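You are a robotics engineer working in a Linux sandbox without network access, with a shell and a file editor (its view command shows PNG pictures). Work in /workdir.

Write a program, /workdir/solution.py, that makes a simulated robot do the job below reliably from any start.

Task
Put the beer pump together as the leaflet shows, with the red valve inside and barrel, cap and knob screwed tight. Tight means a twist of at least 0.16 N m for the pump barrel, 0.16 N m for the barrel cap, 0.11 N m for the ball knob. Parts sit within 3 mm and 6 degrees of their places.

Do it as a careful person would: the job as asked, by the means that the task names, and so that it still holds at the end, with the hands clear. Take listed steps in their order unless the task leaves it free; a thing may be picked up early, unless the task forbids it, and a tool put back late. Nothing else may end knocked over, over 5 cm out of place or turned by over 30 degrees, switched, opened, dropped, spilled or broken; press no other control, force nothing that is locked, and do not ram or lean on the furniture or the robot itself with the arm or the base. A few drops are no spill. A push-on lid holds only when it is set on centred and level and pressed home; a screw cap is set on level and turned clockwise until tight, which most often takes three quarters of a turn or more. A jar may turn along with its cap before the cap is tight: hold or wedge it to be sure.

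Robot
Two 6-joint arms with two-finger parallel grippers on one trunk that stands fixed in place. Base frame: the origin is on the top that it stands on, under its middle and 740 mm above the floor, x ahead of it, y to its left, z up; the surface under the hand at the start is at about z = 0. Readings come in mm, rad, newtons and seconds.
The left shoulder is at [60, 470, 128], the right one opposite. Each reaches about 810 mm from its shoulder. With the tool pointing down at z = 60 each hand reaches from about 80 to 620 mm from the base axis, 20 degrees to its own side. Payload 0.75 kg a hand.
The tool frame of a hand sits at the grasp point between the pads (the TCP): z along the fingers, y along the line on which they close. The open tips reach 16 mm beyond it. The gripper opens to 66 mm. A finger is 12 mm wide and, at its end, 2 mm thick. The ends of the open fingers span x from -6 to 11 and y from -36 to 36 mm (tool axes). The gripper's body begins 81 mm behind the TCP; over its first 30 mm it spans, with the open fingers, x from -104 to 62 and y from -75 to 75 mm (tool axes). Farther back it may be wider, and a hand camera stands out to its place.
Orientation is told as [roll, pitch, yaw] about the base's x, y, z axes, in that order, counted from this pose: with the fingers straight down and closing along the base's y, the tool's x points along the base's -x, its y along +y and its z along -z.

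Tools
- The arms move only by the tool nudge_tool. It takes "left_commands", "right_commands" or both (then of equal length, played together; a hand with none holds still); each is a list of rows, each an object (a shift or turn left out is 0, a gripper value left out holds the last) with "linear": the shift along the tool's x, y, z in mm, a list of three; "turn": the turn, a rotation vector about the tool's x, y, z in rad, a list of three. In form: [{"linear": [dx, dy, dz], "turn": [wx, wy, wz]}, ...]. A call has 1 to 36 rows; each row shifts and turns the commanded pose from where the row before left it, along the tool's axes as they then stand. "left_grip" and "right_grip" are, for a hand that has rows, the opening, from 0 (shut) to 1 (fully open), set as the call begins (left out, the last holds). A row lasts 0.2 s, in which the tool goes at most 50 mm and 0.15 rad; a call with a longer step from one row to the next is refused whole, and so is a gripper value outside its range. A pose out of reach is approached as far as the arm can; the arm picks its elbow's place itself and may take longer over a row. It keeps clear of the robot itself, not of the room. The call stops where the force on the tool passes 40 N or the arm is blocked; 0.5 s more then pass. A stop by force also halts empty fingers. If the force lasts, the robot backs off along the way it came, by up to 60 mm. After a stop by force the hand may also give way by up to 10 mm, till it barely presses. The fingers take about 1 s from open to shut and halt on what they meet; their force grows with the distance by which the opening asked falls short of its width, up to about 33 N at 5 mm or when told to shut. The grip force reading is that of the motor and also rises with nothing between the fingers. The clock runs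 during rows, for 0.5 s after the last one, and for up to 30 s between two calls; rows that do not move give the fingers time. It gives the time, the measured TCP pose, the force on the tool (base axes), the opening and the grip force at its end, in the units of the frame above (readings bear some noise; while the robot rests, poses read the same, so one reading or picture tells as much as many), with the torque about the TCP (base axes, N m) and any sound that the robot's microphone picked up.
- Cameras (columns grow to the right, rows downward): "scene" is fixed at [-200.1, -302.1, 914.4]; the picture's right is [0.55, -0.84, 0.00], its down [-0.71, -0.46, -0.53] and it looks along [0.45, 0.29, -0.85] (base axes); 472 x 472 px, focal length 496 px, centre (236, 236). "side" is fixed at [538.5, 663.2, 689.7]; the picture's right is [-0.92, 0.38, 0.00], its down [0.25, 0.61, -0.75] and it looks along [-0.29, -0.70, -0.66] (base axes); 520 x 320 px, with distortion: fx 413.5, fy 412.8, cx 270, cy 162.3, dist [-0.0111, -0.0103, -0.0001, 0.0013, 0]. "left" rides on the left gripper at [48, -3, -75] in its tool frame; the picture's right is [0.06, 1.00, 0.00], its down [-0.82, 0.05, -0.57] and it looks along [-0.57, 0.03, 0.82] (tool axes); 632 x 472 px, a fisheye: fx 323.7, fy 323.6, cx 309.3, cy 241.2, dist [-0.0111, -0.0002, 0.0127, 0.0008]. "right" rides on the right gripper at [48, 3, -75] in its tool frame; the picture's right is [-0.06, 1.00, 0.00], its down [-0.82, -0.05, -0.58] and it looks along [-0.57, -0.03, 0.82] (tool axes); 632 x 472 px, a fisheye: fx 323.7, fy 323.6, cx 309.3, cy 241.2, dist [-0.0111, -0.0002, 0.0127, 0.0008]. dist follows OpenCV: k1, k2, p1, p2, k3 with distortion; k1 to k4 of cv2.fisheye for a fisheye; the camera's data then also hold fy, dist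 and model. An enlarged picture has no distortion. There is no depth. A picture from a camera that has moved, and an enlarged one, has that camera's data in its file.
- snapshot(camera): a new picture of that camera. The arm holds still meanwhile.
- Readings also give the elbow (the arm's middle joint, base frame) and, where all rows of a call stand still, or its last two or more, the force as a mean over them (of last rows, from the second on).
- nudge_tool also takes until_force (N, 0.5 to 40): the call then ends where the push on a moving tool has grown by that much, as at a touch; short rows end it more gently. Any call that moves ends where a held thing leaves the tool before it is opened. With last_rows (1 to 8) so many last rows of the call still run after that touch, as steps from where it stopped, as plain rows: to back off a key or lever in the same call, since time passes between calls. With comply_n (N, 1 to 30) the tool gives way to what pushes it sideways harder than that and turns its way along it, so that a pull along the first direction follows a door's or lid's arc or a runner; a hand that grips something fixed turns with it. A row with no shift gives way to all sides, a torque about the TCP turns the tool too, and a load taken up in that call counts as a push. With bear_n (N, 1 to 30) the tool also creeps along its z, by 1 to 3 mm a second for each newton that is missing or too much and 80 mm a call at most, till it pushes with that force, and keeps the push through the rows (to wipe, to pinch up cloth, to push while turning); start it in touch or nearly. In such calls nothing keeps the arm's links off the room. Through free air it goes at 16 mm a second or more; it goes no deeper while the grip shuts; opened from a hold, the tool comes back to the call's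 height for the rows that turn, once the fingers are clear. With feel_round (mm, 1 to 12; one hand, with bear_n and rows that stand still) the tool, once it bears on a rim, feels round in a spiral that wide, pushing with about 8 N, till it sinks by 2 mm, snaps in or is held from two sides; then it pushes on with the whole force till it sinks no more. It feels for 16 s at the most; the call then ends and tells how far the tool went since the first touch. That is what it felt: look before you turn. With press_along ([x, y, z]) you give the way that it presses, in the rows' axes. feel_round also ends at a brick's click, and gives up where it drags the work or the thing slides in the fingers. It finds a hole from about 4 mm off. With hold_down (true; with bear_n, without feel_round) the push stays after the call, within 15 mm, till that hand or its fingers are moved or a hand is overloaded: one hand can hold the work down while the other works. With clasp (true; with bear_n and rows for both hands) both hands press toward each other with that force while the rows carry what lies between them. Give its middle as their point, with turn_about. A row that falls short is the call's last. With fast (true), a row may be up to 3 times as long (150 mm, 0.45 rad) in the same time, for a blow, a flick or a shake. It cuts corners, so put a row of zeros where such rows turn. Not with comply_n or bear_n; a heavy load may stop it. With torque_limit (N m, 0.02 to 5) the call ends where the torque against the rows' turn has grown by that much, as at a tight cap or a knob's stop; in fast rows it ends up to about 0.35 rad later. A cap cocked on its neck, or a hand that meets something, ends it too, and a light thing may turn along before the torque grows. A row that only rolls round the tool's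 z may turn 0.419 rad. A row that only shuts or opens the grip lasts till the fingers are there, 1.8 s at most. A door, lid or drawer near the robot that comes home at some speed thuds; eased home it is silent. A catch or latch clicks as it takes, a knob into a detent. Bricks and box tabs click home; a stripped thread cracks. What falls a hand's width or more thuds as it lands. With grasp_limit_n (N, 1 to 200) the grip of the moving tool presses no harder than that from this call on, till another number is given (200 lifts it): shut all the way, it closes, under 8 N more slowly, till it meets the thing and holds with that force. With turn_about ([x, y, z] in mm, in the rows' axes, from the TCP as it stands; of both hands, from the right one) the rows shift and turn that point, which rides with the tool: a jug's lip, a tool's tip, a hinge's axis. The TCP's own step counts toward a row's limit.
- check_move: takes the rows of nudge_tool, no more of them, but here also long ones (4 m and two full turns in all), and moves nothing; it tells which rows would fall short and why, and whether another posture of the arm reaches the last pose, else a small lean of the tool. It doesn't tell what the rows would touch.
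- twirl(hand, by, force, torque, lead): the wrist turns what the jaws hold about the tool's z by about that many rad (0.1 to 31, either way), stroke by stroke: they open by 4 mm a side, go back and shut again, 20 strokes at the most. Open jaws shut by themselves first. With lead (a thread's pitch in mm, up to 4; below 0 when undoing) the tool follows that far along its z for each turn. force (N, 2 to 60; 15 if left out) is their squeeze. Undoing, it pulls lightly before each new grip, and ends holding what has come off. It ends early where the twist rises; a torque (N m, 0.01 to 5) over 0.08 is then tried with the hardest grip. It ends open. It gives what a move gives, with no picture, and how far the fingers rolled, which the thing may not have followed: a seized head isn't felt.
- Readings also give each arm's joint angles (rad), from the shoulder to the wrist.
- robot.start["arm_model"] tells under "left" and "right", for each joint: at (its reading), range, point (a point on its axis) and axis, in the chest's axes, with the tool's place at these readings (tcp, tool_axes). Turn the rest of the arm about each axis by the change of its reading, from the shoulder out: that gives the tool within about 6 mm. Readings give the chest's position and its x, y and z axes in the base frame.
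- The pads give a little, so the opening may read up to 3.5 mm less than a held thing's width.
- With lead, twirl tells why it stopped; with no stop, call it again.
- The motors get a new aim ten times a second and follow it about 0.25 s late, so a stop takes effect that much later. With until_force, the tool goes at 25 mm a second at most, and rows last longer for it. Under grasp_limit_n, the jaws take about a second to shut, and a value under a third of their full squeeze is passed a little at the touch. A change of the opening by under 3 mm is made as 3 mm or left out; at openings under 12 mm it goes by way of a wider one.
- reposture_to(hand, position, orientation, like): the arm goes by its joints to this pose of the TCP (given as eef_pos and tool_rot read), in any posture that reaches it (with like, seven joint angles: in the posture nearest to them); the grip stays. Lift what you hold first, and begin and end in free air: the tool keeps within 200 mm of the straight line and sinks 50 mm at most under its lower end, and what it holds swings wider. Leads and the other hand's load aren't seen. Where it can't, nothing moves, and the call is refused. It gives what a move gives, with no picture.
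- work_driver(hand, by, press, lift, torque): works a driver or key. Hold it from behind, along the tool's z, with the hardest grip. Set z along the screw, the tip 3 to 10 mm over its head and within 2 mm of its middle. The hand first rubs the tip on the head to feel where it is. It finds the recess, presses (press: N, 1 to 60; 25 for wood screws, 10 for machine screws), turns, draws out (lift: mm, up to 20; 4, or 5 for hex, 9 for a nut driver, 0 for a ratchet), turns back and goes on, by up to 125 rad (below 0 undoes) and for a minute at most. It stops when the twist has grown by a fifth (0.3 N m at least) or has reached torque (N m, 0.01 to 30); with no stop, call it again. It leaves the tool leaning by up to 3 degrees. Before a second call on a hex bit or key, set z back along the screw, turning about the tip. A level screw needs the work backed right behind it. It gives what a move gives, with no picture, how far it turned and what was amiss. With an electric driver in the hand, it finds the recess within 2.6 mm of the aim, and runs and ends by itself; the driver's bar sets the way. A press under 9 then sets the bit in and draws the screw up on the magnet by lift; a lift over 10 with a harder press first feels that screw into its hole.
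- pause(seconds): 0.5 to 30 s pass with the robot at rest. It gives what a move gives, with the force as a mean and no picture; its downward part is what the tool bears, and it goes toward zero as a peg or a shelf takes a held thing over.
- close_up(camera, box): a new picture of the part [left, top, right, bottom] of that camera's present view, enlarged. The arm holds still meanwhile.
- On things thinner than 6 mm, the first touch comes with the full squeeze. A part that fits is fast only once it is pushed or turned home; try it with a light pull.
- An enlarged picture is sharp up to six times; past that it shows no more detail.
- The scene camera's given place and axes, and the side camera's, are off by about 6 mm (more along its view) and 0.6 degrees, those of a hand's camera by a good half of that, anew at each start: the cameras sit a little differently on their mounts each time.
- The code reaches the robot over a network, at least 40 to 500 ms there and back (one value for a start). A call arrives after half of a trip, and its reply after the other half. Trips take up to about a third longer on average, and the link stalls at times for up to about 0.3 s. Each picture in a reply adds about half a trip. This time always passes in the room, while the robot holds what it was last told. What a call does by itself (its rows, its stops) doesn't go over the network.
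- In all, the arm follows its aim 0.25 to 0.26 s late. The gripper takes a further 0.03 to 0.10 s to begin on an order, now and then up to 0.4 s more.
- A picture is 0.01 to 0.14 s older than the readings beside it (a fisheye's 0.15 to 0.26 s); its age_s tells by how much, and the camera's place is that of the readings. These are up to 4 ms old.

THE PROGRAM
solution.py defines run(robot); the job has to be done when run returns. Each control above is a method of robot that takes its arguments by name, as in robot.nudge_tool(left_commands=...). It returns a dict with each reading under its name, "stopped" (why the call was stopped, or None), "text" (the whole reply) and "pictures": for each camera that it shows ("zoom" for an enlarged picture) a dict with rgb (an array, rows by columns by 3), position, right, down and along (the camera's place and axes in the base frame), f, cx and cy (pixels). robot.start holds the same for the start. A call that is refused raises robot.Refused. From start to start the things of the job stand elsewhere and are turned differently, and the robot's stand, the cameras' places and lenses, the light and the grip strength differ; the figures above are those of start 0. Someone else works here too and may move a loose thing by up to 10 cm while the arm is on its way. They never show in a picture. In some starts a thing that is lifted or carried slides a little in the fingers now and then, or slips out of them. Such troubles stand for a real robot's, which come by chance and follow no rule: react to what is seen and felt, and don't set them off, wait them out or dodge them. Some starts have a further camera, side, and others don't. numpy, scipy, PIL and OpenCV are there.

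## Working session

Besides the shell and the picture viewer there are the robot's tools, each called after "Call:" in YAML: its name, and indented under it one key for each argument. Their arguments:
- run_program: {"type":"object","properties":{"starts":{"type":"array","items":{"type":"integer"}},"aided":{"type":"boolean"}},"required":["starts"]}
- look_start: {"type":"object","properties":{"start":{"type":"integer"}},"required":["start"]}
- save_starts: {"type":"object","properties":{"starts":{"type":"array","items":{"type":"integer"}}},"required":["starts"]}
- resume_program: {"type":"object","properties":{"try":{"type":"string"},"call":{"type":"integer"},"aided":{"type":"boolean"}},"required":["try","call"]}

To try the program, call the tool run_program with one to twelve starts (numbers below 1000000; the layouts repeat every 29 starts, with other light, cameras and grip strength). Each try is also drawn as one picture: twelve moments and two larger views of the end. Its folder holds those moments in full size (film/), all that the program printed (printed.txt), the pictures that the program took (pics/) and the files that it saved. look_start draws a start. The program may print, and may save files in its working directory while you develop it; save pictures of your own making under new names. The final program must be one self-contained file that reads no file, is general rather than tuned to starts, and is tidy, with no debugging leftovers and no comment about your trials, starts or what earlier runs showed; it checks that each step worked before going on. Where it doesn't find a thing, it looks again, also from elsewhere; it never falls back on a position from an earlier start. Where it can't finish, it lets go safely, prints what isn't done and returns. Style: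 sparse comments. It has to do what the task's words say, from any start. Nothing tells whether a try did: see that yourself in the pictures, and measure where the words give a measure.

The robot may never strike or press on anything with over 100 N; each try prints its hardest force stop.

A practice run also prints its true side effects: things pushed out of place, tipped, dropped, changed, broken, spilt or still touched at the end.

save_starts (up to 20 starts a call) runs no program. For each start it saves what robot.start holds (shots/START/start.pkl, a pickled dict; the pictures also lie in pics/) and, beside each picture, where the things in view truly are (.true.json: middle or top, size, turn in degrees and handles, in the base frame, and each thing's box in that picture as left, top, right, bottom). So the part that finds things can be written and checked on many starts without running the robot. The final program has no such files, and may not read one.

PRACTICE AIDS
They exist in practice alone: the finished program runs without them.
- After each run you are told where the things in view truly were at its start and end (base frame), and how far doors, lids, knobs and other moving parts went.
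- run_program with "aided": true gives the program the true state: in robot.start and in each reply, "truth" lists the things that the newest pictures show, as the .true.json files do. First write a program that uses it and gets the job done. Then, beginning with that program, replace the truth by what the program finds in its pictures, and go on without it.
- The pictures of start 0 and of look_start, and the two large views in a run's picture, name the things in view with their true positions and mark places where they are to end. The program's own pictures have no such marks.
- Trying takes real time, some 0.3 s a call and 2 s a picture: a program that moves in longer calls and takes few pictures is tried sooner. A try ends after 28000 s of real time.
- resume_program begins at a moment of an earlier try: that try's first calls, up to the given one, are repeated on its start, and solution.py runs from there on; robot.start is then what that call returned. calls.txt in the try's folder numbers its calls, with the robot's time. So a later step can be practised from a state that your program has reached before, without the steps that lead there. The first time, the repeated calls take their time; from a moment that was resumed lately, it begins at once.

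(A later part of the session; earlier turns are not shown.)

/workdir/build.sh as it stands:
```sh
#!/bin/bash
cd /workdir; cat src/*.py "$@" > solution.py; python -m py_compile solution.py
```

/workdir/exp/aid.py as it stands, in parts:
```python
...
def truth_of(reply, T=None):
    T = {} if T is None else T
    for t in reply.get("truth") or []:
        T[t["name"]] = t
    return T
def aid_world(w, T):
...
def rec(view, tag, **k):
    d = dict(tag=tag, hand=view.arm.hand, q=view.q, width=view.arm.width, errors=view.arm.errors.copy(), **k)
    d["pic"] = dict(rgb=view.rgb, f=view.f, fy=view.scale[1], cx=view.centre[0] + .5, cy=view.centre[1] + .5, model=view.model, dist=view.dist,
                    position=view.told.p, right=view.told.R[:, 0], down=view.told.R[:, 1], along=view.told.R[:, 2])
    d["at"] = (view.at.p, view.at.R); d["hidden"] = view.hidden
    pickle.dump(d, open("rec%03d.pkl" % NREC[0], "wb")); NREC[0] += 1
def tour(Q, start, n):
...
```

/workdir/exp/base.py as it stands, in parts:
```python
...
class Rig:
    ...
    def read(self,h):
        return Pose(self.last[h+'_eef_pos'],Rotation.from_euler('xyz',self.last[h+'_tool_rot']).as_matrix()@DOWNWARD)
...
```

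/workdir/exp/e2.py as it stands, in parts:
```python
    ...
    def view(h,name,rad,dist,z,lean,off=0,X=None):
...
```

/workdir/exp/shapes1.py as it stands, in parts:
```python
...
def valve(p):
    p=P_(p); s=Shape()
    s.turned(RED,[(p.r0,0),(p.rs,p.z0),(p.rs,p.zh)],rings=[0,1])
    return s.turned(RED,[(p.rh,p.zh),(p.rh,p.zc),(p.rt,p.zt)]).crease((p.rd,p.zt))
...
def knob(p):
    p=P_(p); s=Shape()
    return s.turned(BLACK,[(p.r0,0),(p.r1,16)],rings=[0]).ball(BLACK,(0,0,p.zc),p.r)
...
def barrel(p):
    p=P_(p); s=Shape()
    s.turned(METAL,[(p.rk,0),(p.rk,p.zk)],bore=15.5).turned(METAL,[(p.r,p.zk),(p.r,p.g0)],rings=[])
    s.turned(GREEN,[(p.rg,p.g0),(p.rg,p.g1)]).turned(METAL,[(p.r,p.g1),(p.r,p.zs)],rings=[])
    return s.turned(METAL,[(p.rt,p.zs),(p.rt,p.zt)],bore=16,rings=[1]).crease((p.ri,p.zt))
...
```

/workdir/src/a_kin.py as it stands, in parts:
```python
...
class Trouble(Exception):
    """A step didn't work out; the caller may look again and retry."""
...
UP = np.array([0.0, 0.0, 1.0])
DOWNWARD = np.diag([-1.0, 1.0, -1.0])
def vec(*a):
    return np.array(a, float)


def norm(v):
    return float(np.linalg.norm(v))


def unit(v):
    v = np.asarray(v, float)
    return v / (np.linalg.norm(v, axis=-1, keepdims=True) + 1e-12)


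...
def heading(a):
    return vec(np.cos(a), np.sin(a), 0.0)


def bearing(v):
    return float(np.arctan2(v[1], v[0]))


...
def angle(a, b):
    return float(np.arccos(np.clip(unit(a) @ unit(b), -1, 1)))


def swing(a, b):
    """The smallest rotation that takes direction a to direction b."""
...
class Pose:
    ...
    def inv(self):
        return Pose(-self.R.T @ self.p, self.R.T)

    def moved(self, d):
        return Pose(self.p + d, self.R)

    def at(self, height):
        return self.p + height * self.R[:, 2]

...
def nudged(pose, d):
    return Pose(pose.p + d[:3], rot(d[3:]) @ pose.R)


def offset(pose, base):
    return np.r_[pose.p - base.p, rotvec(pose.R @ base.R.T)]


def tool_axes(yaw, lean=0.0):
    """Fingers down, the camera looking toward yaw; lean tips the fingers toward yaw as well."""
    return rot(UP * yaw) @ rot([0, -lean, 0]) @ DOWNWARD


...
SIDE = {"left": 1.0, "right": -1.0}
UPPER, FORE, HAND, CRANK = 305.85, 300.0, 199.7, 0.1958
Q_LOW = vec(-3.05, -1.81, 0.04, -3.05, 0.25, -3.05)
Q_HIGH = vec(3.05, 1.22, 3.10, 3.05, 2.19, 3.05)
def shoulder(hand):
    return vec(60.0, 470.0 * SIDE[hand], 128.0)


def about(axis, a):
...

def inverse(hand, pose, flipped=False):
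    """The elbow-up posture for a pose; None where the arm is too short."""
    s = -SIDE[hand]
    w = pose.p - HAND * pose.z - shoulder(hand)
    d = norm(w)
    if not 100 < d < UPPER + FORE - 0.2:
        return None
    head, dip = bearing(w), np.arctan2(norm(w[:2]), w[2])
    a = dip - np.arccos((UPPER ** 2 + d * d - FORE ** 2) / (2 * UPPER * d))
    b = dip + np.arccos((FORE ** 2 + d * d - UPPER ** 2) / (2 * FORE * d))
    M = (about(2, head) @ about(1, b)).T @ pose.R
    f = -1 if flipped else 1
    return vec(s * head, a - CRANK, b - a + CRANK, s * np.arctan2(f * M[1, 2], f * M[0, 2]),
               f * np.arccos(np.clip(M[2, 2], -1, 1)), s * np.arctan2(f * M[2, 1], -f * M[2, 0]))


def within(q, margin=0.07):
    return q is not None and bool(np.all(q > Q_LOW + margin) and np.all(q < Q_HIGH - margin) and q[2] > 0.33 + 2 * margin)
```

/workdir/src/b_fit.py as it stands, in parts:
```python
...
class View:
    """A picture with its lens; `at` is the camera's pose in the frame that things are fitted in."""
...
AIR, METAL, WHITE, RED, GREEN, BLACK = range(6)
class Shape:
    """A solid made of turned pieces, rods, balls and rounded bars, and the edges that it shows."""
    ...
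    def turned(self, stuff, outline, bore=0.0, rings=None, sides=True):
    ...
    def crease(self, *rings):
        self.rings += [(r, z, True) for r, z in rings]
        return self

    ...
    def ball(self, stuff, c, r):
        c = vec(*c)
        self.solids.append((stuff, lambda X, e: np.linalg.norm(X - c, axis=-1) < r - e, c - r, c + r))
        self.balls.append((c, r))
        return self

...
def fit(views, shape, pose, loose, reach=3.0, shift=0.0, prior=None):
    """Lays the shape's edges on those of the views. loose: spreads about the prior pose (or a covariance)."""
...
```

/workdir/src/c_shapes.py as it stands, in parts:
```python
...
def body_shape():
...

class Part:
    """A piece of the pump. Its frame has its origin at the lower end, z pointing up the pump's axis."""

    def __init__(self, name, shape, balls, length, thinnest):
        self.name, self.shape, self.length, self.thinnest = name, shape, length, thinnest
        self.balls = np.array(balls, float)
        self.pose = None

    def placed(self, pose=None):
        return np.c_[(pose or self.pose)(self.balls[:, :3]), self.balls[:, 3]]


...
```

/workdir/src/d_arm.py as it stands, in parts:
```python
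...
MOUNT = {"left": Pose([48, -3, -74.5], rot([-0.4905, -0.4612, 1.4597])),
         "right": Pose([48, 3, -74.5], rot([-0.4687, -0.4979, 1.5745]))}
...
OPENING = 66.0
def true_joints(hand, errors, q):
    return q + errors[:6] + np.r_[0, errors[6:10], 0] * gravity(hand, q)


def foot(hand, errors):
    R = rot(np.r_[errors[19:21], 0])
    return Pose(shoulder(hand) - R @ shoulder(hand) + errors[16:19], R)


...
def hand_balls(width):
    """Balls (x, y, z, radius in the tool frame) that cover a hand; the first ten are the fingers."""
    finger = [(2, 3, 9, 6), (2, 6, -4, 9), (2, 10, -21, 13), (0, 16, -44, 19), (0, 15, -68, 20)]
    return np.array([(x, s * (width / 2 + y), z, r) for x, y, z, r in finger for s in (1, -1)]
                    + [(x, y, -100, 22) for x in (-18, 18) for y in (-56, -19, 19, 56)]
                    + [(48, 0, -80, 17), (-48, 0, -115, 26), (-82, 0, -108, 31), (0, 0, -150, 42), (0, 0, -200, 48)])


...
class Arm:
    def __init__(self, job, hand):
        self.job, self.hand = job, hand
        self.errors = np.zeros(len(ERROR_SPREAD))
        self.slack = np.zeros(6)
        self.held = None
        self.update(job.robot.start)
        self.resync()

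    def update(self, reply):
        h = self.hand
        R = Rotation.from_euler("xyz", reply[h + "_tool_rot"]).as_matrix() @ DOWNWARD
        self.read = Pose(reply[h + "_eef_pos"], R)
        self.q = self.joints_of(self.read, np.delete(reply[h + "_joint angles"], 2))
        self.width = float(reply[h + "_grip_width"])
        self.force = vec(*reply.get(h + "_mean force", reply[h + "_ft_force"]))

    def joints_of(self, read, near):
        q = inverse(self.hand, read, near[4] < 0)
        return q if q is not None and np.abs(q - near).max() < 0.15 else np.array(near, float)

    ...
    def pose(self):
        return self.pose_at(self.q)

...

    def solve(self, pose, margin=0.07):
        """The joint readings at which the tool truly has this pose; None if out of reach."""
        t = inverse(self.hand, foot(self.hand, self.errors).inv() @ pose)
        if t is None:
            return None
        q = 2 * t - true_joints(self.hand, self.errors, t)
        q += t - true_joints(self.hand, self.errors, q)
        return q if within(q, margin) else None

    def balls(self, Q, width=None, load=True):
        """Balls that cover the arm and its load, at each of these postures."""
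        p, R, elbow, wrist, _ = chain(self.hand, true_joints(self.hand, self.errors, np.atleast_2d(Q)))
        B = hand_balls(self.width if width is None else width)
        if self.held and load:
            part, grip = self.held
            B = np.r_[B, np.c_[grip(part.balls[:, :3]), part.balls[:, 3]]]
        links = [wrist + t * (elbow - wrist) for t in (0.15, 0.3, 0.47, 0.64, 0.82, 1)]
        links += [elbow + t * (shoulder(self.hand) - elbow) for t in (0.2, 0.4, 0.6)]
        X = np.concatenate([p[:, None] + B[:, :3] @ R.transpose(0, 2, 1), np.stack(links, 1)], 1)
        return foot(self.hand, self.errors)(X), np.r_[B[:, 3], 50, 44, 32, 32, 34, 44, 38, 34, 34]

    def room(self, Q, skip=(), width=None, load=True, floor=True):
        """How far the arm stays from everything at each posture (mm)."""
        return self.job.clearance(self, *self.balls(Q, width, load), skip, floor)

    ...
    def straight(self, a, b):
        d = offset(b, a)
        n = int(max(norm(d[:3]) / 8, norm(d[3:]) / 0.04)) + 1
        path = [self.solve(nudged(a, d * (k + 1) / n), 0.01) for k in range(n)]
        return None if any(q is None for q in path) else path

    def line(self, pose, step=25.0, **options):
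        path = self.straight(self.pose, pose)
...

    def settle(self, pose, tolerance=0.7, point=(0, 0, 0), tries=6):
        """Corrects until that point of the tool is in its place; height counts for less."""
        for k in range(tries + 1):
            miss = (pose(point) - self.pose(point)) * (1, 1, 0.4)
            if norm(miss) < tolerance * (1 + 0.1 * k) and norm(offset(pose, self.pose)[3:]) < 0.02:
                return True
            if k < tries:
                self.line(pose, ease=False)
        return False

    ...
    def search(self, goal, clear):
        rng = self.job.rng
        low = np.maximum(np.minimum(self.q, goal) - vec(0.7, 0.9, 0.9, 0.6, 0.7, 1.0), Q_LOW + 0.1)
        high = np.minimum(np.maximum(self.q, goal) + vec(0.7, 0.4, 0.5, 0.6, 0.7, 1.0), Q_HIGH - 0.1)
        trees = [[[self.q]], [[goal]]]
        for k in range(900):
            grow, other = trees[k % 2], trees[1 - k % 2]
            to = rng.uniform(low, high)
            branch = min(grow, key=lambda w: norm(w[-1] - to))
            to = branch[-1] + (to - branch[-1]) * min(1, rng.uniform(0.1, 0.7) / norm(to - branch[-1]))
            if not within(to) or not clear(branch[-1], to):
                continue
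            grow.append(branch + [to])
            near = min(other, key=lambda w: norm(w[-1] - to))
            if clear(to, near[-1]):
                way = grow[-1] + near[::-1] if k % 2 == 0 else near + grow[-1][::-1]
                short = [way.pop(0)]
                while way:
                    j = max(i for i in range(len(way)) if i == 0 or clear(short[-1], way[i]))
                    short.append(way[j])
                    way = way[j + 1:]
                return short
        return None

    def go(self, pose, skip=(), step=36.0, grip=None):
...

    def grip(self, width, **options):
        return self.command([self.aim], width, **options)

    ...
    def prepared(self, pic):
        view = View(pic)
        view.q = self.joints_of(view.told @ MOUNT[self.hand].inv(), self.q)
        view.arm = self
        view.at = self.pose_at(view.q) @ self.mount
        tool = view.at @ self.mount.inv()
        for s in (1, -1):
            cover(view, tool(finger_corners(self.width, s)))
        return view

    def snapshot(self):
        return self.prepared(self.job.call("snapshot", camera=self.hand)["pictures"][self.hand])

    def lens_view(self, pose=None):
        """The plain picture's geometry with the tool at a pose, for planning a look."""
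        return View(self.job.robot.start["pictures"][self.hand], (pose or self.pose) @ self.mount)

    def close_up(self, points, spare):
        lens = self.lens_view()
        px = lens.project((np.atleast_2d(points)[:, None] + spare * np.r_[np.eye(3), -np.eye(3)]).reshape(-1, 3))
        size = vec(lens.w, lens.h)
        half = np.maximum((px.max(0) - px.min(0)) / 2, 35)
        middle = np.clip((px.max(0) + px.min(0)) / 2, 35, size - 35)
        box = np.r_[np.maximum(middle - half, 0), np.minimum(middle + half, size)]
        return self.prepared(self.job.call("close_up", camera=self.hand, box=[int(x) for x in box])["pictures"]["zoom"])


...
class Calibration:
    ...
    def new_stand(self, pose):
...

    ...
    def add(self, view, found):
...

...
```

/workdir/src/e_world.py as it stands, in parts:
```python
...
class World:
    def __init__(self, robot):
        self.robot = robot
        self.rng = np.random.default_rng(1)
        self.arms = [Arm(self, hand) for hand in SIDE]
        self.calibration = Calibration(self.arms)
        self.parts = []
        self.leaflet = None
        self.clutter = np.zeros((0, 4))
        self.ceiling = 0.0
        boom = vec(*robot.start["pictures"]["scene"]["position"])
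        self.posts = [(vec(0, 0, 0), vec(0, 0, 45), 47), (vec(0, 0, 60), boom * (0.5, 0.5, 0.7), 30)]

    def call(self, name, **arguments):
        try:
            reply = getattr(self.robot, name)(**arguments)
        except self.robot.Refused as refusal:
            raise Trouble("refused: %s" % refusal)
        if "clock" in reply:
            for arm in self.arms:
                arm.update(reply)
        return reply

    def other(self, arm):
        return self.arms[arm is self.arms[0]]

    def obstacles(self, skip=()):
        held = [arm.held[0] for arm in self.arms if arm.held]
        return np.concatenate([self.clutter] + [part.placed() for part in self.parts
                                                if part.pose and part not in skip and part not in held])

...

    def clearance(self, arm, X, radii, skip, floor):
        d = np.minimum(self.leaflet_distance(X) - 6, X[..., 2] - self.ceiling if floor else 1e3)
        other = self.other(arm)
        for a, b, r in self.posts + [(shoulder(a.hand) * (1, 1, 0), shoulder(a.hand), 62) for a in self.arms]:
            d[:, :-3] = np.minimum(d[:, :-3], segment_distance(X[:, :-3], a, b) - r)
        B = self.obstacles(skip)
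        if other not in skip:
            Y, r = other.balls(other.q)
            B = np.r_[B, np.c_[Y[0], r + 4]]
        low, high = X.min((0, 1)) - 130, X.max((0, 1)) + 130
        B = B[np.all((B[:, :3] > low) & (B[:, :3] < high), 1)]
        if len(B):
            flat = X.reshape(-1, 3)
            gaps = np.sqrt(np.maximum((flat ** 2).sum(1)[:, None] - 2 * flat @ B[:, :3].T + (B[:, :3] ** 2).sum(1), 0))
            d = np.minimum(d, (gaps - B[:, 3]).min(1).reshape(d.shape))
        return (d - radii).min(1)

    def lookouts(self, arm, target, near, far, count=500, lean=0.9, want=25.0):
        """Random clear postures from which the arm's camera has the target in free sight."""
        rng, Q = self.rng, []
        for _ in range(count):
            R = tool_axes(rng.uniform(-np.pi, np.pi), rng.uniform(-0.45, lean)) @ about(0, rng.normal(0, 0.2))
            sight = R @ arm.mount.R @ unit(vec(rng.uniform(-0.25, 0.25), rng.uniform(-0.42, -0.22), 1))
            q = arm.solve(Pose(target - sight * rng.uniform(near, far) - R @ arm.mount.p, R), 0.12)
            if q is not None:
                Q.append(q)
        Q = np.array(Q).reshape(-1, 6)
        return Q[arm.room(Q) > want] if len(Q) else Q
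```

View /workdir/v/a.png

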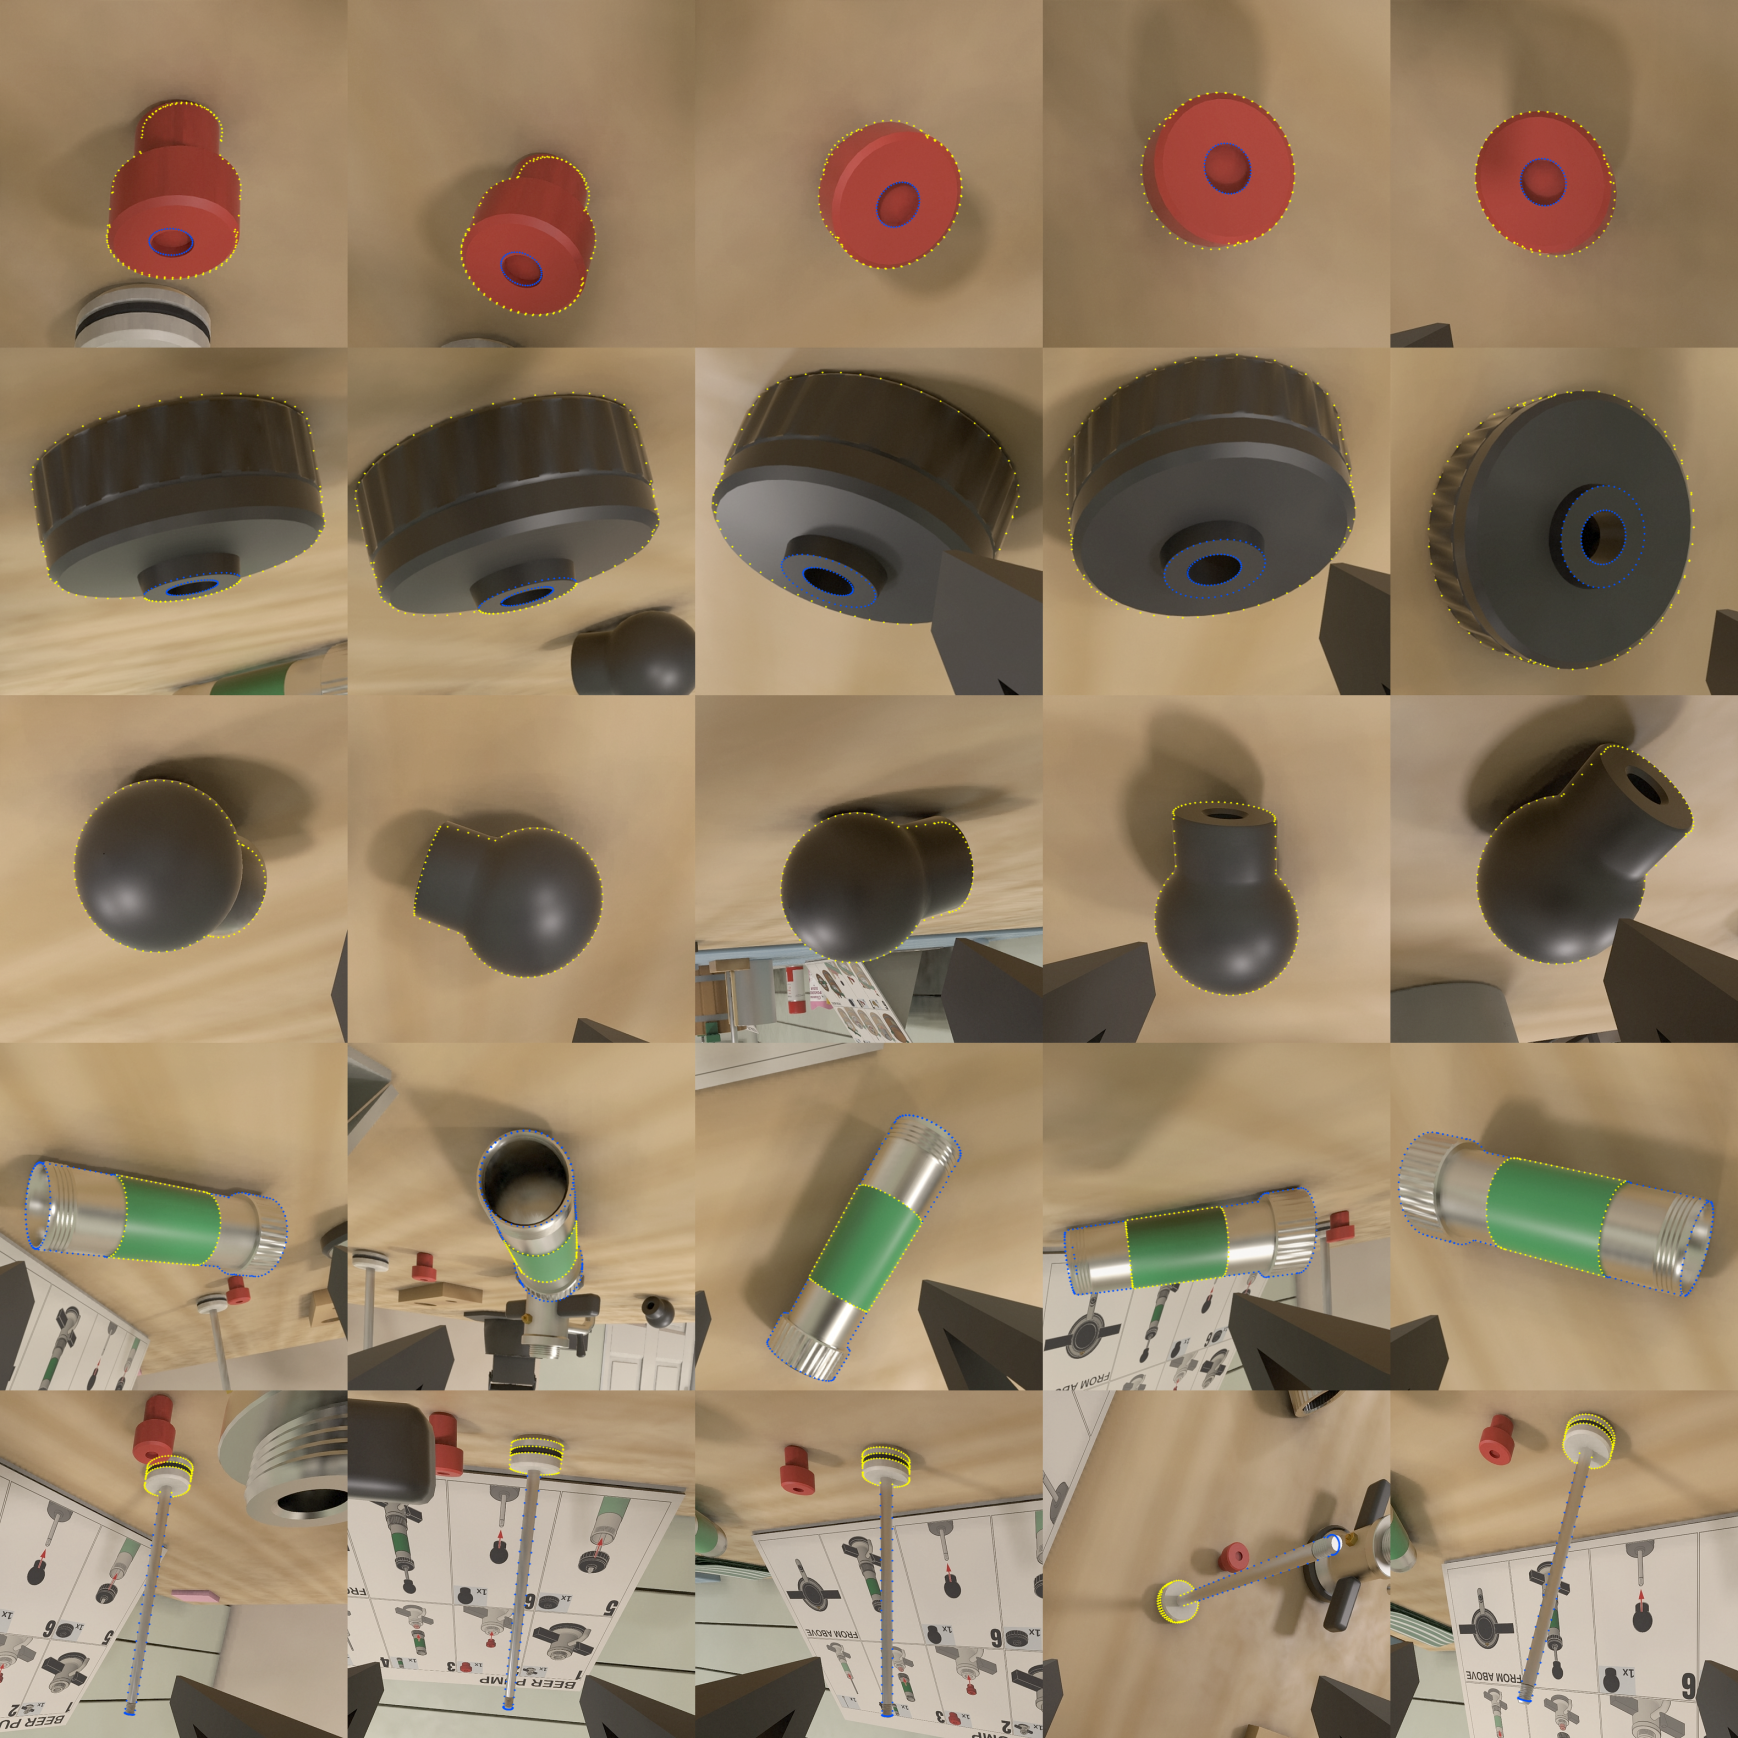

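```bash
cd /workdir && python - <<'E'
s=open('src/a_kin.py').read()
i=s.index('def inverse(')
s=s[:i]+'''def inverse(hand, p, R, flipped=False):
    """The elbow-up posture for one pose or many; NaN where the arm is too short."""
    s, f = -SIDE[hand], -1 if flipped else 1
    x, y, z = np.moveaxis(p - HAND * R[..., 2] - shoulder(hand), -1, 0)
    d = np.sqrt(x * x + y * y + z * z)
    d = np.where((d > 100) & (d < UPPER + FORE - 0.2), d, np.nan)
    head, dip = np.arctan2(y, x), np.arctan2(np.hypot(x, y), z)
    a = dip - np.arccos((UPPER ** 2 + d * d - FORE ** 2) / (2 * UPPER * d))
    b = dip + np.arccos((FORE ** 2 + d * d - UPPER ** 2) / (2 * FORE * d))
    M = about(1, -b) @ about(2, -head) @ R
    return np.stack([s * head, a - CRANK, b - a + CRANK, s * np.arctan2(f * M[..., 1, 2], f * M[..., 0, 2]),
                     f * np.arccos(np.clip(M[..., 2, 2], -1, 1)), s * np.arctan2(f * M[..., 2, 1], -f * M[..., 2, 0])], -1)


def leeway(q):
    """How far a posture is from the joints' limits and from a stretched elbow (rad)."""
    return np.nan_to_num(np.minimum(np.minimum(q - Q_LOW, Q_HIGH - q).min(-1), (q[..., 2] - 0.33) / 2), nan=-1.0)
'''
open('src/a_kin.py','w').write(s)

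s=open('src/d_arm.py').read()
s=s.replace('''        q = inverse(self.hand, read, near[4] < 0)
        return q if q is not None and np.abs(q - near).max() < 0.15 else np.array(near, float)''','''        q = inverse(self.hand, read.p, read.R, near[4] < 0)
        return q if np.abs(q - near).max() < 0.15 else np.array(near, float)''')
i=s.index('    def solve(self, pose, margin'); j=s.index('    def balls(')
s=s[:i]+'''    def postures(self, poses):
        """The joint readings at which the tool truly has each of these poses."""
        back = foot(self.hand, self.errors).inv()
        t = inverse(self.hand, back([pose.p for pose in poses]), back.R @ np.array([pose.R for pose in poses]))
        q = 2 * t - true_joints(self.hand, self.errors, t)
        return q + t - true_joints(self.hand, self.errors, q)

    def solve(self, pose, margin=0.05):
        q = self.postures([pose])[0]
        return q if leeway(q) > margin else None

'''+s[j:]
s=s.replace('''        path = [self.solve(nudged(a, d * (k + 1) / n), 0.01) for k in range(n)]
        return None if any(q is None for q in path) else path''','''        path = self.postures([nudged(a, d * (k + 1) / n) for k in range(n)])
        return list(path) if leeway(path).min() > 0.005 else None''')
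s=s.replace("if not within(to) or not","if leeway(to) < 0.05 or not")
s=s.replace('''        view = View(pic)
        view.q = self.joints_of(view.told @ MOUNT[self.hand].inv(), self.q)
        view.arm = self
''','''        view = View(pic)
        view.q = self.q = self.joints_of(view.told @ MOUNT[self.hand].inv(), self.q)
        view.arm = self
''')
s=s.replace('''    def snapshot(self):
''','''    def snapshot(self):
        self.job.rest()
''').replace('''    def close_up(self, points, spare):
''','''    def close_up(self, points, spare):
        self.job.rest()
''')
s=s.replace('''        for k in range(tries + 1):
            miss =''','''        for k in range(tries + 1):
            self.job.rest()
            miss =''')
s=s.replace("return View(self.job.robot.start[\"pictures\"][self.hand]","return View(self.job.start[\"pictures\"][self.hand]").replace("self.update(job.robot.start)","self.update(job.start)")
open('src/d_arm.py','w').write(s)

s=open('src/e_world.py').read()
s=s.replace("        self.robot = robot\n","        self.robot, self.start = robot, robot.start\n        self.resting = True\n")
s=s.replace('''                arm.update(reply)
        return reply
''','''                arm.update(reply)
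            self.resting = name == "pause"
        return reply

    def rest(self):
        """Lets the arms come to a standstill, so that readings and pictures agree."""
        if not self.resting:
            self.call("pause", seconds=0.7)
''')
i=s.index('    def lookouts(')
s=s[:i]+'''    def lookouts(self, arm, target, near, far, count=500, lean=0.9, want=25.0):
        """Random clear postures from which the arm's camera has the target in free sight."""
        rng, poses, mount = self.rng, [], arm.mount
        for _ in range(count):
            R = tool_axes(rng.uniform(-np.pi, np.pi), rng.uniform(-0.45, lean)) @ about(0, rng.normal(0, 0.2))
            sight = R @ mount.R @ unit(vec(rng.uniform(-0.25, 0.25), rng.uniform(-0.42, -0.22), 1))
            poses.append(Pose(target - sight * rng.uniform(near, far) - R @ mount.p, R))
        Q = arm.postures(poses)
        Q = Q[leeway(Q) > 0.12]
        return Q[arm.room(Q) > want] if len(Q) else Q
'''
open('src/e_world.py','w').write(s)

s=open('src/c_shapes.py').read()
i=s.index('class Part:')
s=s[:i]+'''def valve_shape():
    s = Shape().turned(RED, [(5.9, 0), (6.7, 0.8), (6.7, 13)], rings=[0, 1])
    return s.turned(RED, [(10.5, 13), (10.5, 22), (9.6, 23)]).crease((3.5, 23))


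def barrel_shape():
    s = Shape().turned(METAL, [(22.1, 0.7), (22.1, 18.6)], bore=15.5).turned(METAL, [(18.5, 18.6), (18.5, 43.5)], rings=[])
    s.turned(GREEN, [(18.9, 43.5), (18.9, 95.3)]).turned(METAL, [(18.5, 95.3), (18.5, 118)], rings=[])
    return s.turned(METAL, [(18.2, 118), (18.2, 129.3)], bore=16, rings=[1])


def plunger_shape():
    s = Shape().turned(WHITE, [(13.5, 0), (15.4, 2), (15.4, 5.3)]).turned(BLACK, [(15.4, 5.3), (15.4, 8.1)], rings=[])
    return s.turned(WHITE, [(15.4, 8.1), (15.4, 12.9)]).turned(METAL, [(4, 12.9), (4, 175.5)], rings=[1])


def cap_shape():
    s = Shape().turned(BLACK, [(24.1, 0), (24.1, 12.5), (23.8, 16.6), (22.7, 18)], rings=[0, 2, 3])
    return s.turned(BLACK, [(8.5, 18), (8.5, 22.8)], rings=[1]).crease((8.5, 22.8), (4.5, 22.8))


def knob_shape():
    return Shape().turned(BLACK, [(11.4, 0), (11.8, 16)], rings=[0]).ball(BLACK, (0, 0, 27.2), 17.7)


class Part:
    """A piece of the pump. Its frame has its origin at the lower end, z pointing up the pump's axis.

    rests: the ways it can lie, as (tilt of its axis, height of its origin).
    holds: where to grip it, as (height on its axis, width, how far beyond the TCP); the first is for fitting it.
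    """

    def __init__(self, name, shape, length, balls, rests, holds):
        self.name, self.shape, self.length, self.rests, self.holds = name, shape, length, rests, holds
        self.balls = np.array(balls, float)
        self.pose = None

    def placed(self, pose=None):
        return np.c_[(pose or self.pose)(self.balls[:, :3]), self.balls[:, 3]]

    def middle(self, pose=None):
        return (pose or self.pose).at(self.length / 2)

    def resting(self, rest, spot, yaw):
        """Its pose when it lies in that way with its middle over the spot."""
        R = about(2, yaw) @ about(1, rest[0])
        return Pose(np.r_[spot[:2] - R[:2, 2] * self.length / 2, rest[1]], R)

    def rest_of(self, pose):
        return min(self.rests, key=lambda rest: abs(rest[0] - angle(pose.z, UP)))


def column(low, high, radius, count):
    return [(0, 0, z, radius) for z in np.linspace(low, high, count)]


def make_parts():
    wings = [(0, s * y, 34, 13) for y in (31, 45, 58) for s in (1, -1)]
    tap = [(-36, 0, 54, 9), (-58, 0, 48, 13), (-63, 0, 36, 8), (-50, 0, 73, 11), (27, 0, 52, 8)]
    rim = [(*(13 * heading(a)[:2]), 10, 14) for a in np.arange(6) * np.pi / 3]
    return (Part("pump body", body_shape(), 84, [(0, 0, 4, 36), (0, 0, 36, 26), (0, 0, 64, 27)] + wings + tap,
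                 [(0, 0)], [(67, 48, 3)]),
            Part("check valve", valve_shape(), 23, [(0, 0, 6, 9), (0, 0, 16, 12.5)],
                 [(0, 0), (np.pi, 23), (1.28, 6.4), (np.pi / 2, 10.5)], [(18, 21, 11), (17, 21, 9)]),
            Part("pump barrel", barrel_shape(), 130, [(0, 0, 12, 25)] + column(34, 117, 22, 6),
                 [(0, 0), (1.6, 22.6), (np.pi, 130)], [(108, 37, 0), (75, 38, 2), (55, 38, 2)]),
            Part("pump plunger", plunger_shape(), 176, [(0, 0, 7, 17)] + column(24, 172, 7, 15),
                 [(0, 0), (1.64, 16.2)], [(140, 8, 0), (100, 8, 10), (60, 8, 8)]),
            Part("barrel cap", cap_shape(), 23, [(0, 0, 12, 13)] + rim,
                 [(0, 0), (np.pi, 23), (np.pi / 2, 24)], [(9, 48, 8), (9, 48, 4)]),
            Part("ball knob", knob_shape(), 45, [(0, 0, 27.2, 18), (0, 0, 8, 14)],
                 [(0, 0), (1.36, 11.6)], [(27.2, 35, 2), (27.2, 35, 5)]))
'''
open('src/c_shapes.py','w').write(s)
E
grep -n "thinnest\|within(" src/*.py
```

```text
src/d_arm.py:251:            if self.held and self.width < 0.6 * self.held[0].thinnest:
```

```bash
cd /workdir && python - <<'E'
s=open('src/d_arm.py').read()
s=s.replace('''    def balls(self, Q, width=None, load=True):
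        """Balls that cover the arm and its load, at each of these postures."""''','''    def balls(self, Q, width=None, load=True, slim=0.0):
        """Balls that cover the arm and its load, at each of these postures; slim thins the fingertips."""''')
s=s.replace('''        if self.held and load:
            part, grip = self.held
            B = np.r_[B, np.c_[grip(part.balls[:, :3]), part.balls[:, 3]]]
''','''        B[:4, 3] -= slim
        if self.held and load:
            B = np.r_[B, self.held.part.placed(self.held.pose)]
''')
s=s.replace('''    def room(self, Q, skip=(), width=None, load=True, floor=True):
        """How far the arm stays from everything at each posture (mm)."""
        return self.job.clearance(self, *self.balls(Q, width, load), skip, floor)''','''    def room(self, Q, skip=(), **how):
        """How far the arm stays from everything at each posture (mm)."""
        return self.job.clearance(self, *self.balls(Q, **how), skip)''')
s=s.replace('''            if self.held and self.width < 0.6 * self.held[0].thinnest:
                raise Trouble("the %s slipped out" % self.held[0].name)
''','''            self.check_hold()
''')
s=s.replace('''    def grip(self, width, **options):
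''','''    def check_hold(self):
        if self.held and self.width < 0.55 * self.held.width - 1:
            part, self.held = self.held.part, None
            part.pose = None
            raise Trouble("the %s slipped out of the fingers" % part.name)

    def grip(self, width, **options):
''')
open('src/d_arm.py','w').write(s)
s=open('src/e_world.py').read()
s=s.replace("arm.held[0]","arm.held.part").replace("radii, skip, floor)","radii, skip)").replace("X[..., 2] - self.ceiling if floor else 1e3","X[..., 2] - self.ceiling")
open('src/e_world.py','w').write(s)
E
cat > src/g_handling.py <<'E'

# ---------------------------------------------------------------- picking up and setting down

class Grip:
    """A part's pose in the tool frame. With no slant the fingers come down along its axis."""

    def __init__(self, part, hold, slant=0.0):
        self.part, self.slant = part, slant
        self.height, self.width, depth = hold
        R = about(1, slant) @ DOWNWARD
        self.pose = Pose(vec(0, 0, depth) - self.height * R[:, 2], R)
        self.opening = min(self.width + 22, OPENING)
        balls = part.placed(self.pose)
        between = np.abs(balls[:, 0]) < balls[:, 3] + 14
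        self.back = float(np.clip((balls[between, 3] - balls[between, 2]).max() + 28, 45, 85))
        palm = hand_balls(self.width)[10:]
        gaps = np.linalg.norm(balls[:, None, :3] - palm[:, :3], axis=2) - balls[:, 3:] - palm[:, 3]
        self.possible = gaps.min() > 4

    def backed(self, tool, share=1.0):
        return tool.moved(-share * self.back * tool.z)


def spun(pose, turns):
    return [Pose(pose.p, pose.R @ about(2, a)) for a in turns]


def levelled(pose):
    """The same place and axis, spun so that y is level."""
    return Pose(pose.p, about(2, bearing(pose.z)) @ about(1, angle(pose.z, UP)))


ALL_ROUND = np.arange(24) * np.pi / 12


class Handling(World):
    def faces(self, part, pose):
        """The poses that are all the same to a grip on the part."""
        if part is self.body:
            return spun(pose, (0, np.pi))
        if abs(pose.z[2]) > 0.9:
            return spun(pose, ALL_ROUND)
        return spun(levelled(pose), [a + b for a in (0, np.pi) for b in (0, 0.15, -0.15)])

    def takes(self, arm, grip, faces, skip=()):
        """The best (score, tool pose, part pose) for this grip on any of the faces; None if all are blocked."""
        tools = [face @ grip.pose.inv() for face in faces]
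        keep = [i for i, tool in enumerate(tools) if tool.z[2] < 0.05]
        if not keep or not grip.possible:
            return None
        Q = np.stack([arm.postures([f(tools[i]) for i in keep]) for f in (
            lambda t: t, lambda t: grip.backed(t, 0.5), grip.backed, lambda t: t.moved(25 * UP))], 1)
        free = leeway(Q).min(1)
        ok = (free > 0.05) & (np.nan_to_num(np.abs(Q - Q[:, :1]).max((1, 2))) < 0.8)
        if not ok.any():
            return None
        keep, Q, free = np.array(keep)[ok], Q[ok], free[ok]
        room = arm.room(Q.reshape(-1, 6), (grip.part, self.other(arm)) + tuple(skip), width=grip.opening, load=False, slim=5.5)
        room = room.reshape(-1, 4)
        score = (np.minimum(room[:, 0], 14) + np.minimum(room[:, 1:].min(1), 25)) / 39 + 2 * np.minimum(free, 0.3)
        score -= [abs(tools[i].R[2, 1]) for i in keep] + 0.02 * np.abs(Q[:, 0] - arm.q).max(1)
        score[room.min(1) < 5] = -9
        k = np.argmax(score)
        return (score[k], tools[keep[k]], faces[keep[k]]) if score[k] > -9 else None

    def park(self, arm):
        if norm((arm.pose.p - shoulder(arm.hand))[:2]) > 260 or arm.pose.p[2] < 240:
            arm.go(Pose([170, 330 * SIDE[arm.hand], 290], tool_axes(-0.6 * SIDE[arm.hand])))

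    def pick(self, arm, grip):
        part = grip.part
        for _ in range(3):
            take = self.takes(arm, grip, self.faces(part, part.pose))
            if not take:
                raise Trouble("no grip on the %s is free" % part.name)
            arm.go(grip.backed(take[1]), grip=grip.opening)
            before = part.pose
            self.inspect(arm, part)
            if norm(part.middle() - part.middle(before)) < 7 and angle(part.pose.z, before.z) < 0.15:
                break
        else:
            raise Trouble("the %s doesn't stay put" % part.name)
        face = part.pose if part is self.body else Pose(part.pose.p, swing(take[2].z, part.pose.z) @ take[2].R)
        if face.R[:, 0] @ take[2].R[:, 0] < 0:
            face = spun(face, [np.pi])[0]
        tool = face @ grip.pose.inv()
        arm.line(grip.backed(tool, 0.6))
        arm.line(tool.moved(-3 * tool.z + UP), 12)
        arm.settle(tool, 0.8)
        held_from = arm.pose
        arm.grip(0)
        self.rest()
        print("pick", part.name, "width %.1f" % arm.width, "off", tool.inv()(held_from.p), tool.inv()(arm.pose.p))
        if abs(arm.width + 1.5 - grip.width) > 4:
            self.let_go(arm, grip)
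            raise Trouble("the fingers missed the %s" % part.name)
        grip.pose = centred(arm.pose.inv() @ (part.pose if part is self.body else face), grip.height)
        arm.held = grip
        arm.line(arm.pose.moved(25 * UP), 10)
        arm.check_hold()

    def let_go(self, arm, grip):
        arm.held = None
        arm.grip(grip.opening)
        arm.line(grip.backed(arm.pose), 14)

    def place(self, arm, faces):
        grip = arm.held
        take = self.takes(arm, grip, faces)
        if not take:
            raise Trouble("no room to set the %s down" % grip.part.name)
        arm.go(take[1].moved(25 * UP))
        self.inspect_held(arm)
        face = take[2]
        tool = matched(take[1], grip.pose, face)
        arm.line(tool.moved(4 * UP), 10)
        arm.settle(tool.moved(3 * UP), 1.5)
        arm.line(tool.moved(-0.8 * UP), 3)
        self.rest()
        print("place", grip.part.name, (arm.pose @ grip.pose).p - face.p, arm.force)
        grip.part.pose = self.laid(grip.part, arm.pose @ grip.pose)
        self.let_go(arm, grip)

    def laid(self, part, pose):
        """The nearest pose in which the part rests on the table."""
        if part is self.body:
            return Pose(pose.p * (1, 1, 0), about(2, bearing(pose.R[:, 0])))
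        return part.resting(part.rest_of(pose), part.middle(pose), bearing(pose.z))

    def inspect(self, arm, part, spare=12):
        view = arm.close_up(np.r_[part.pose.at(0)[None], part.pose.at(part.length)[None]], part.balls[:, 3].max() + spare + 45 * (part is self.body))
        lying = abs(part.pose.z[2]) < 0.9 or part is self.body
        F = fit([view], part.shape, part.pose, [5, 5, 0.5, 0.01, 0.01, 0.15 if lying else 0.01], shift=8)
        print("inspect", part.name, "%.2f" % F.share, offset(F.pose, part.pose)[:3])
        rec(view, "inspect " + part.name, pose=(F.pose.p, F.pose.R))
        if F.share < 0.4:
            raise Trouble("the %s isn't where it was" % part.name)
        part.pose = self.laid(part, F.pose)

    def inspect_held(self, arm):
        grip = arm.held
        part, pose = grip.part, arm.pose @ grip.pose
        view = arm.close_up(np.r_[pose.at(0)[None], pose.at(min(part.length, grip.height + 25))[None]], part.balls[:, 3].max() + 4)
        pose = arm.pose @ grip.pose
        F = fit([view], part.shape, pose, [2, 2, 2, 0.05, 0.05, 0.05], shift=4)
        seen = arm.pose.inv() @ F.pose
        print("held", part.name, "%.2f" % F.share, seen.p - grip.pose.p, seen.z - grip.pose.z, "width %.1f" % arm.width)
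        rec(view, "held " + part.name, pose=(F.pose.p, F.pose.R), prior=(pose.p, pose.R))


def centred(pose, height):
    """A held part's pose once the closing pads have centred it and squared it up."""
    R = swing(pose.z, pose.z * (1, 0, 1)) @ pose.R
    return Pose(pose.at(height) * (1, 0, 1) - height * R[:, 2], R)


def matched(tool, held, goal):
    """The tool pose nearest to `tool` that gives what it holds the goal's place and axis."""
    R = swing(tool.R @ held.z, goal.z) @ tool.R
    return Pose(goal.p - R @ held.p, R)
E
cat >> exp/aid.py <<'E'
def pp(p): return None if p is None else (p.p, p.R)
def up(p): return None if p is None else Pose(*p)
class Dev:
    ncalls = 0
    def call(self, name, **k):
        r = super().call(name, **k); self.ncalls += 1; self.last = r
        return r
    def save(self, tag):
        self.rest(); self.call("pause", seconds=0.5)
        S = dict(n=self.ncalls, start={k: v for k, v in self.start.items()}, parts=[pp(p.pose) for p in self.parts], leaflet=pp(self.leaflet), clutter=self.clutter,
                 stands=self.calibration.stands, sights=[(s[0].hand, s[1], s[2], pp(s[3]), s[4]) for s in self.calibration.sights],
                 arms=[dict(errors=a.errors, slack=a.slack, aim=pp(a.aim), aim_q=a.aim_q,
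                            held=a.held and (self.parts.index(a.held.part), a.held.height, a.held.width, a.held.slant, pp(a.held.pose))) for a in self.arms],
                 extra=getattr(self, "extra", {}))
        pickle.dump(S, open("ck_%s.pkl" % tag, "wb")); print("== checkpoint", tag, "call", self.ncalls)
    @classmethod
    def load(cls, robot, f):
        S = pickle.load(open(f, "rb")); now = robot.start
        class R:
            start = S["start"]; Refused = robot.Refused
            def __getattr__(s, n): return getattr(robot, n)
        w = cls(R()); w.ncalls = S["n"]; w.extra = S["extra"]
        for p, x in zip(w.parts, S["parts"]): p.pose = up(x)
        w.leaflet, w.clutter = up(S["leaflet"]), S["clutter"]
        A = {a.hand: a for a in w.arms}
        w.calibration.stands = S["stands"]; w.calibration.sights = [(A[s[0]], s[1], s[2], up(s[3]), s[4]) for s in S["sights"]]
        for a, d in zip(w.arms, S["arms"]):
            a.update(now); a.errors, a.slack, a.aim, a.aim_q = d["errors"], d["slack"], up(d["aim"]), d["aim_q"]
            if d["held"]:
                i, h, wd, sl, ps = d["held"]; a.held = Grip(w.parts[i], (h, wd, 0), sl); a.held.pose = up(ps)
        return w
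def calibrate(w, n=8):
    body = w.body; w.calibration.new_stand(body.pose)
    for a in w.arms: w.park(a)
    for a in w.arms:
        w.ceiling = 60
        Q = w.lookouts(a, body.pose.at(50), 170, 330, 1500, want=40)
        for k, q in enumerate(tour(Q, a.q, n)):
            a.go(q)
            v = a.close_up(body.pose.at(42), 85 + (25 if k < 3 else 0))
            F = fit([v], body.shape, body.pose, [20, 20, 20, .1, .1, .1], reach=5 if k < 4 else 3, shift=35 if k < 4 else 10)
            m = w.calibration.add(v, F) if F.share > .5 else 0
            body.pose = w.calibration.body
        print(a.hand, "calibrated", m, body.pose.p)
        w.park(a)
    w.ceiling = 0
np.set_printoptions(precision=2, suppress=True, linewidth=200)
E
python - <<'E'
s=open('/workdir/src/e_world.py').read()
s=s.replace("        self.parts = []\n","        self.parts = make_parts()\n        self.body, self.valve, self.barrel, self.plunger, self.cap, self.knob = self.parts\n")
open('/workdir/src/e_world.py','w').write(s)
E
cat > exp/e6.py <<'E'
class W(Dev, Handling): pass
def run(robot):
    w = W(robot); aid_world(w, truth_of(robot.start)); L, R = w.arms
    w.knob.pose = w.knob.resting(w.knob.rests[1], w.knob.middle(), np.arctan2(.15, -.97))
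    w.barrel.pose = w.barrel.resting(w.barrel.rests[1], w.barrel.middle(), np.arctan2(-.71, .7))
    calibrate(w); w.save("cal")
    w.pick(L, Grip(w.body, w.body.holds[0]))
    w.place(L, [Pose([230, 140, 0], w.body.pose.R)])
    w.inspect(L, w.body); w.save("body")
    w.pick(L, Grip(w.valve, w.valve.holds[0])); w.save("valve")
    w.inspect_held(L)
E
./build.sh exp/aid.py exp/e6.py
```

```text
(no output)
```

Call:
run_program:
  starts: [0]
  aided: true

```text
start 0: the program crashed; ended at 187 s after 92 calls; force stops 0; side effects: none; picture: runs/012_start0/film.png
truly, at the start (base frame, mm): check valve middle [416.0, 99.0, 12.0], turned 15.0 degrees; pump plunger middle [447.0, 149.0, 88.0], turned 139.0 degrees; pump barrel middle [433.0, -95.0, 21.0], turned -46.0 degrees; barrel cap middle [92.0, -149.0, 12.0], turned -48.0 degrees; ball knob middle [155.0, 29.0, 17.0], turned -99.0 degrees; beer pump body middle [293.0, 50.0, 42.0], turned -90.0 degrees; drying block middle [315.0, 295.0, 9.0], turned -90.0 degrees; leaflet middle [634.0, 70.0, 133.0], turned -94.0 degrees
truly, at the end (base frame, mm): check valve middle [356.0, 99.0, 12.0], turned 8.0 degrees; pump plunger middle [447.0, 149.0, 88.0], turned 139.0 degrees; pump barrel middle [433.0, -95.0, 21.0], turned -46.0 degrees; barrel cap middle [92.0, -149.0, 12.0], turned -48.0 degrees; ball knob middle [155.0, 29.0, 17.0], turned -99.0 degrees; beer pump body middle [215.0, 138.0, 42.0], turned -91.0 degrees; leaflet middle [634.0, 70.0, 133.0], turned -94.0 degrees; drying block middle [315.0, 295.0, 9.0], turned -90.0 degrees
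left calibrated [1.68 0.9  1.29 2.26 1.95 1.75 1.58 1.39] [304.41  48.82   0.  ]
right calibrated [1.68 0.9  1.28 2.25 1.95 1.75 1.58 1.39 3.26 4.67 2.18 2.02 2.13 1.42 2.37 0.79] [308.94  51.85   0.  ]
== checkpoint cal call 54
inspect pump body 0.96 [0.27 0.09 0.2 ]
pick pump body width 47.2 off [-0.85  0.04  0.48] [-0.36 -0.13  1.28]
held pump body 0.32 [ 0.22 -0.23  1.77] [-0.    0.03  0.  ] width 47.9
place pump body [ 2.33 -0.67 -3.45] [-0.74  9.08 23.45]
inspect pump body 0.93 [-2.51 -0.22  0.26]
== checkpoint body call 89
inspect check valve 0.00 [0. 0. 0.]
Traceback (most recent call last):
  File "solution.py", line 1252, in run
    w.pick(L, Grip(w.valve, w.valve.holds[0])); w.save("valve")
    ~~~~~~^^^^^^^^^^^^^^^^^^^^^^^^^^^^^^^^^^^^
  File "solution.py", line 1073, in pick
    self.inspect(arm, part)
    ~~~~~~~~~~~~^^^^^^^^^^^
  File "solution.py", line 1132, in inspect
    raise Trouble("the %s isn't where it was" % part.name)
<run_path>.Trouble: the check valve isn't where it was
```

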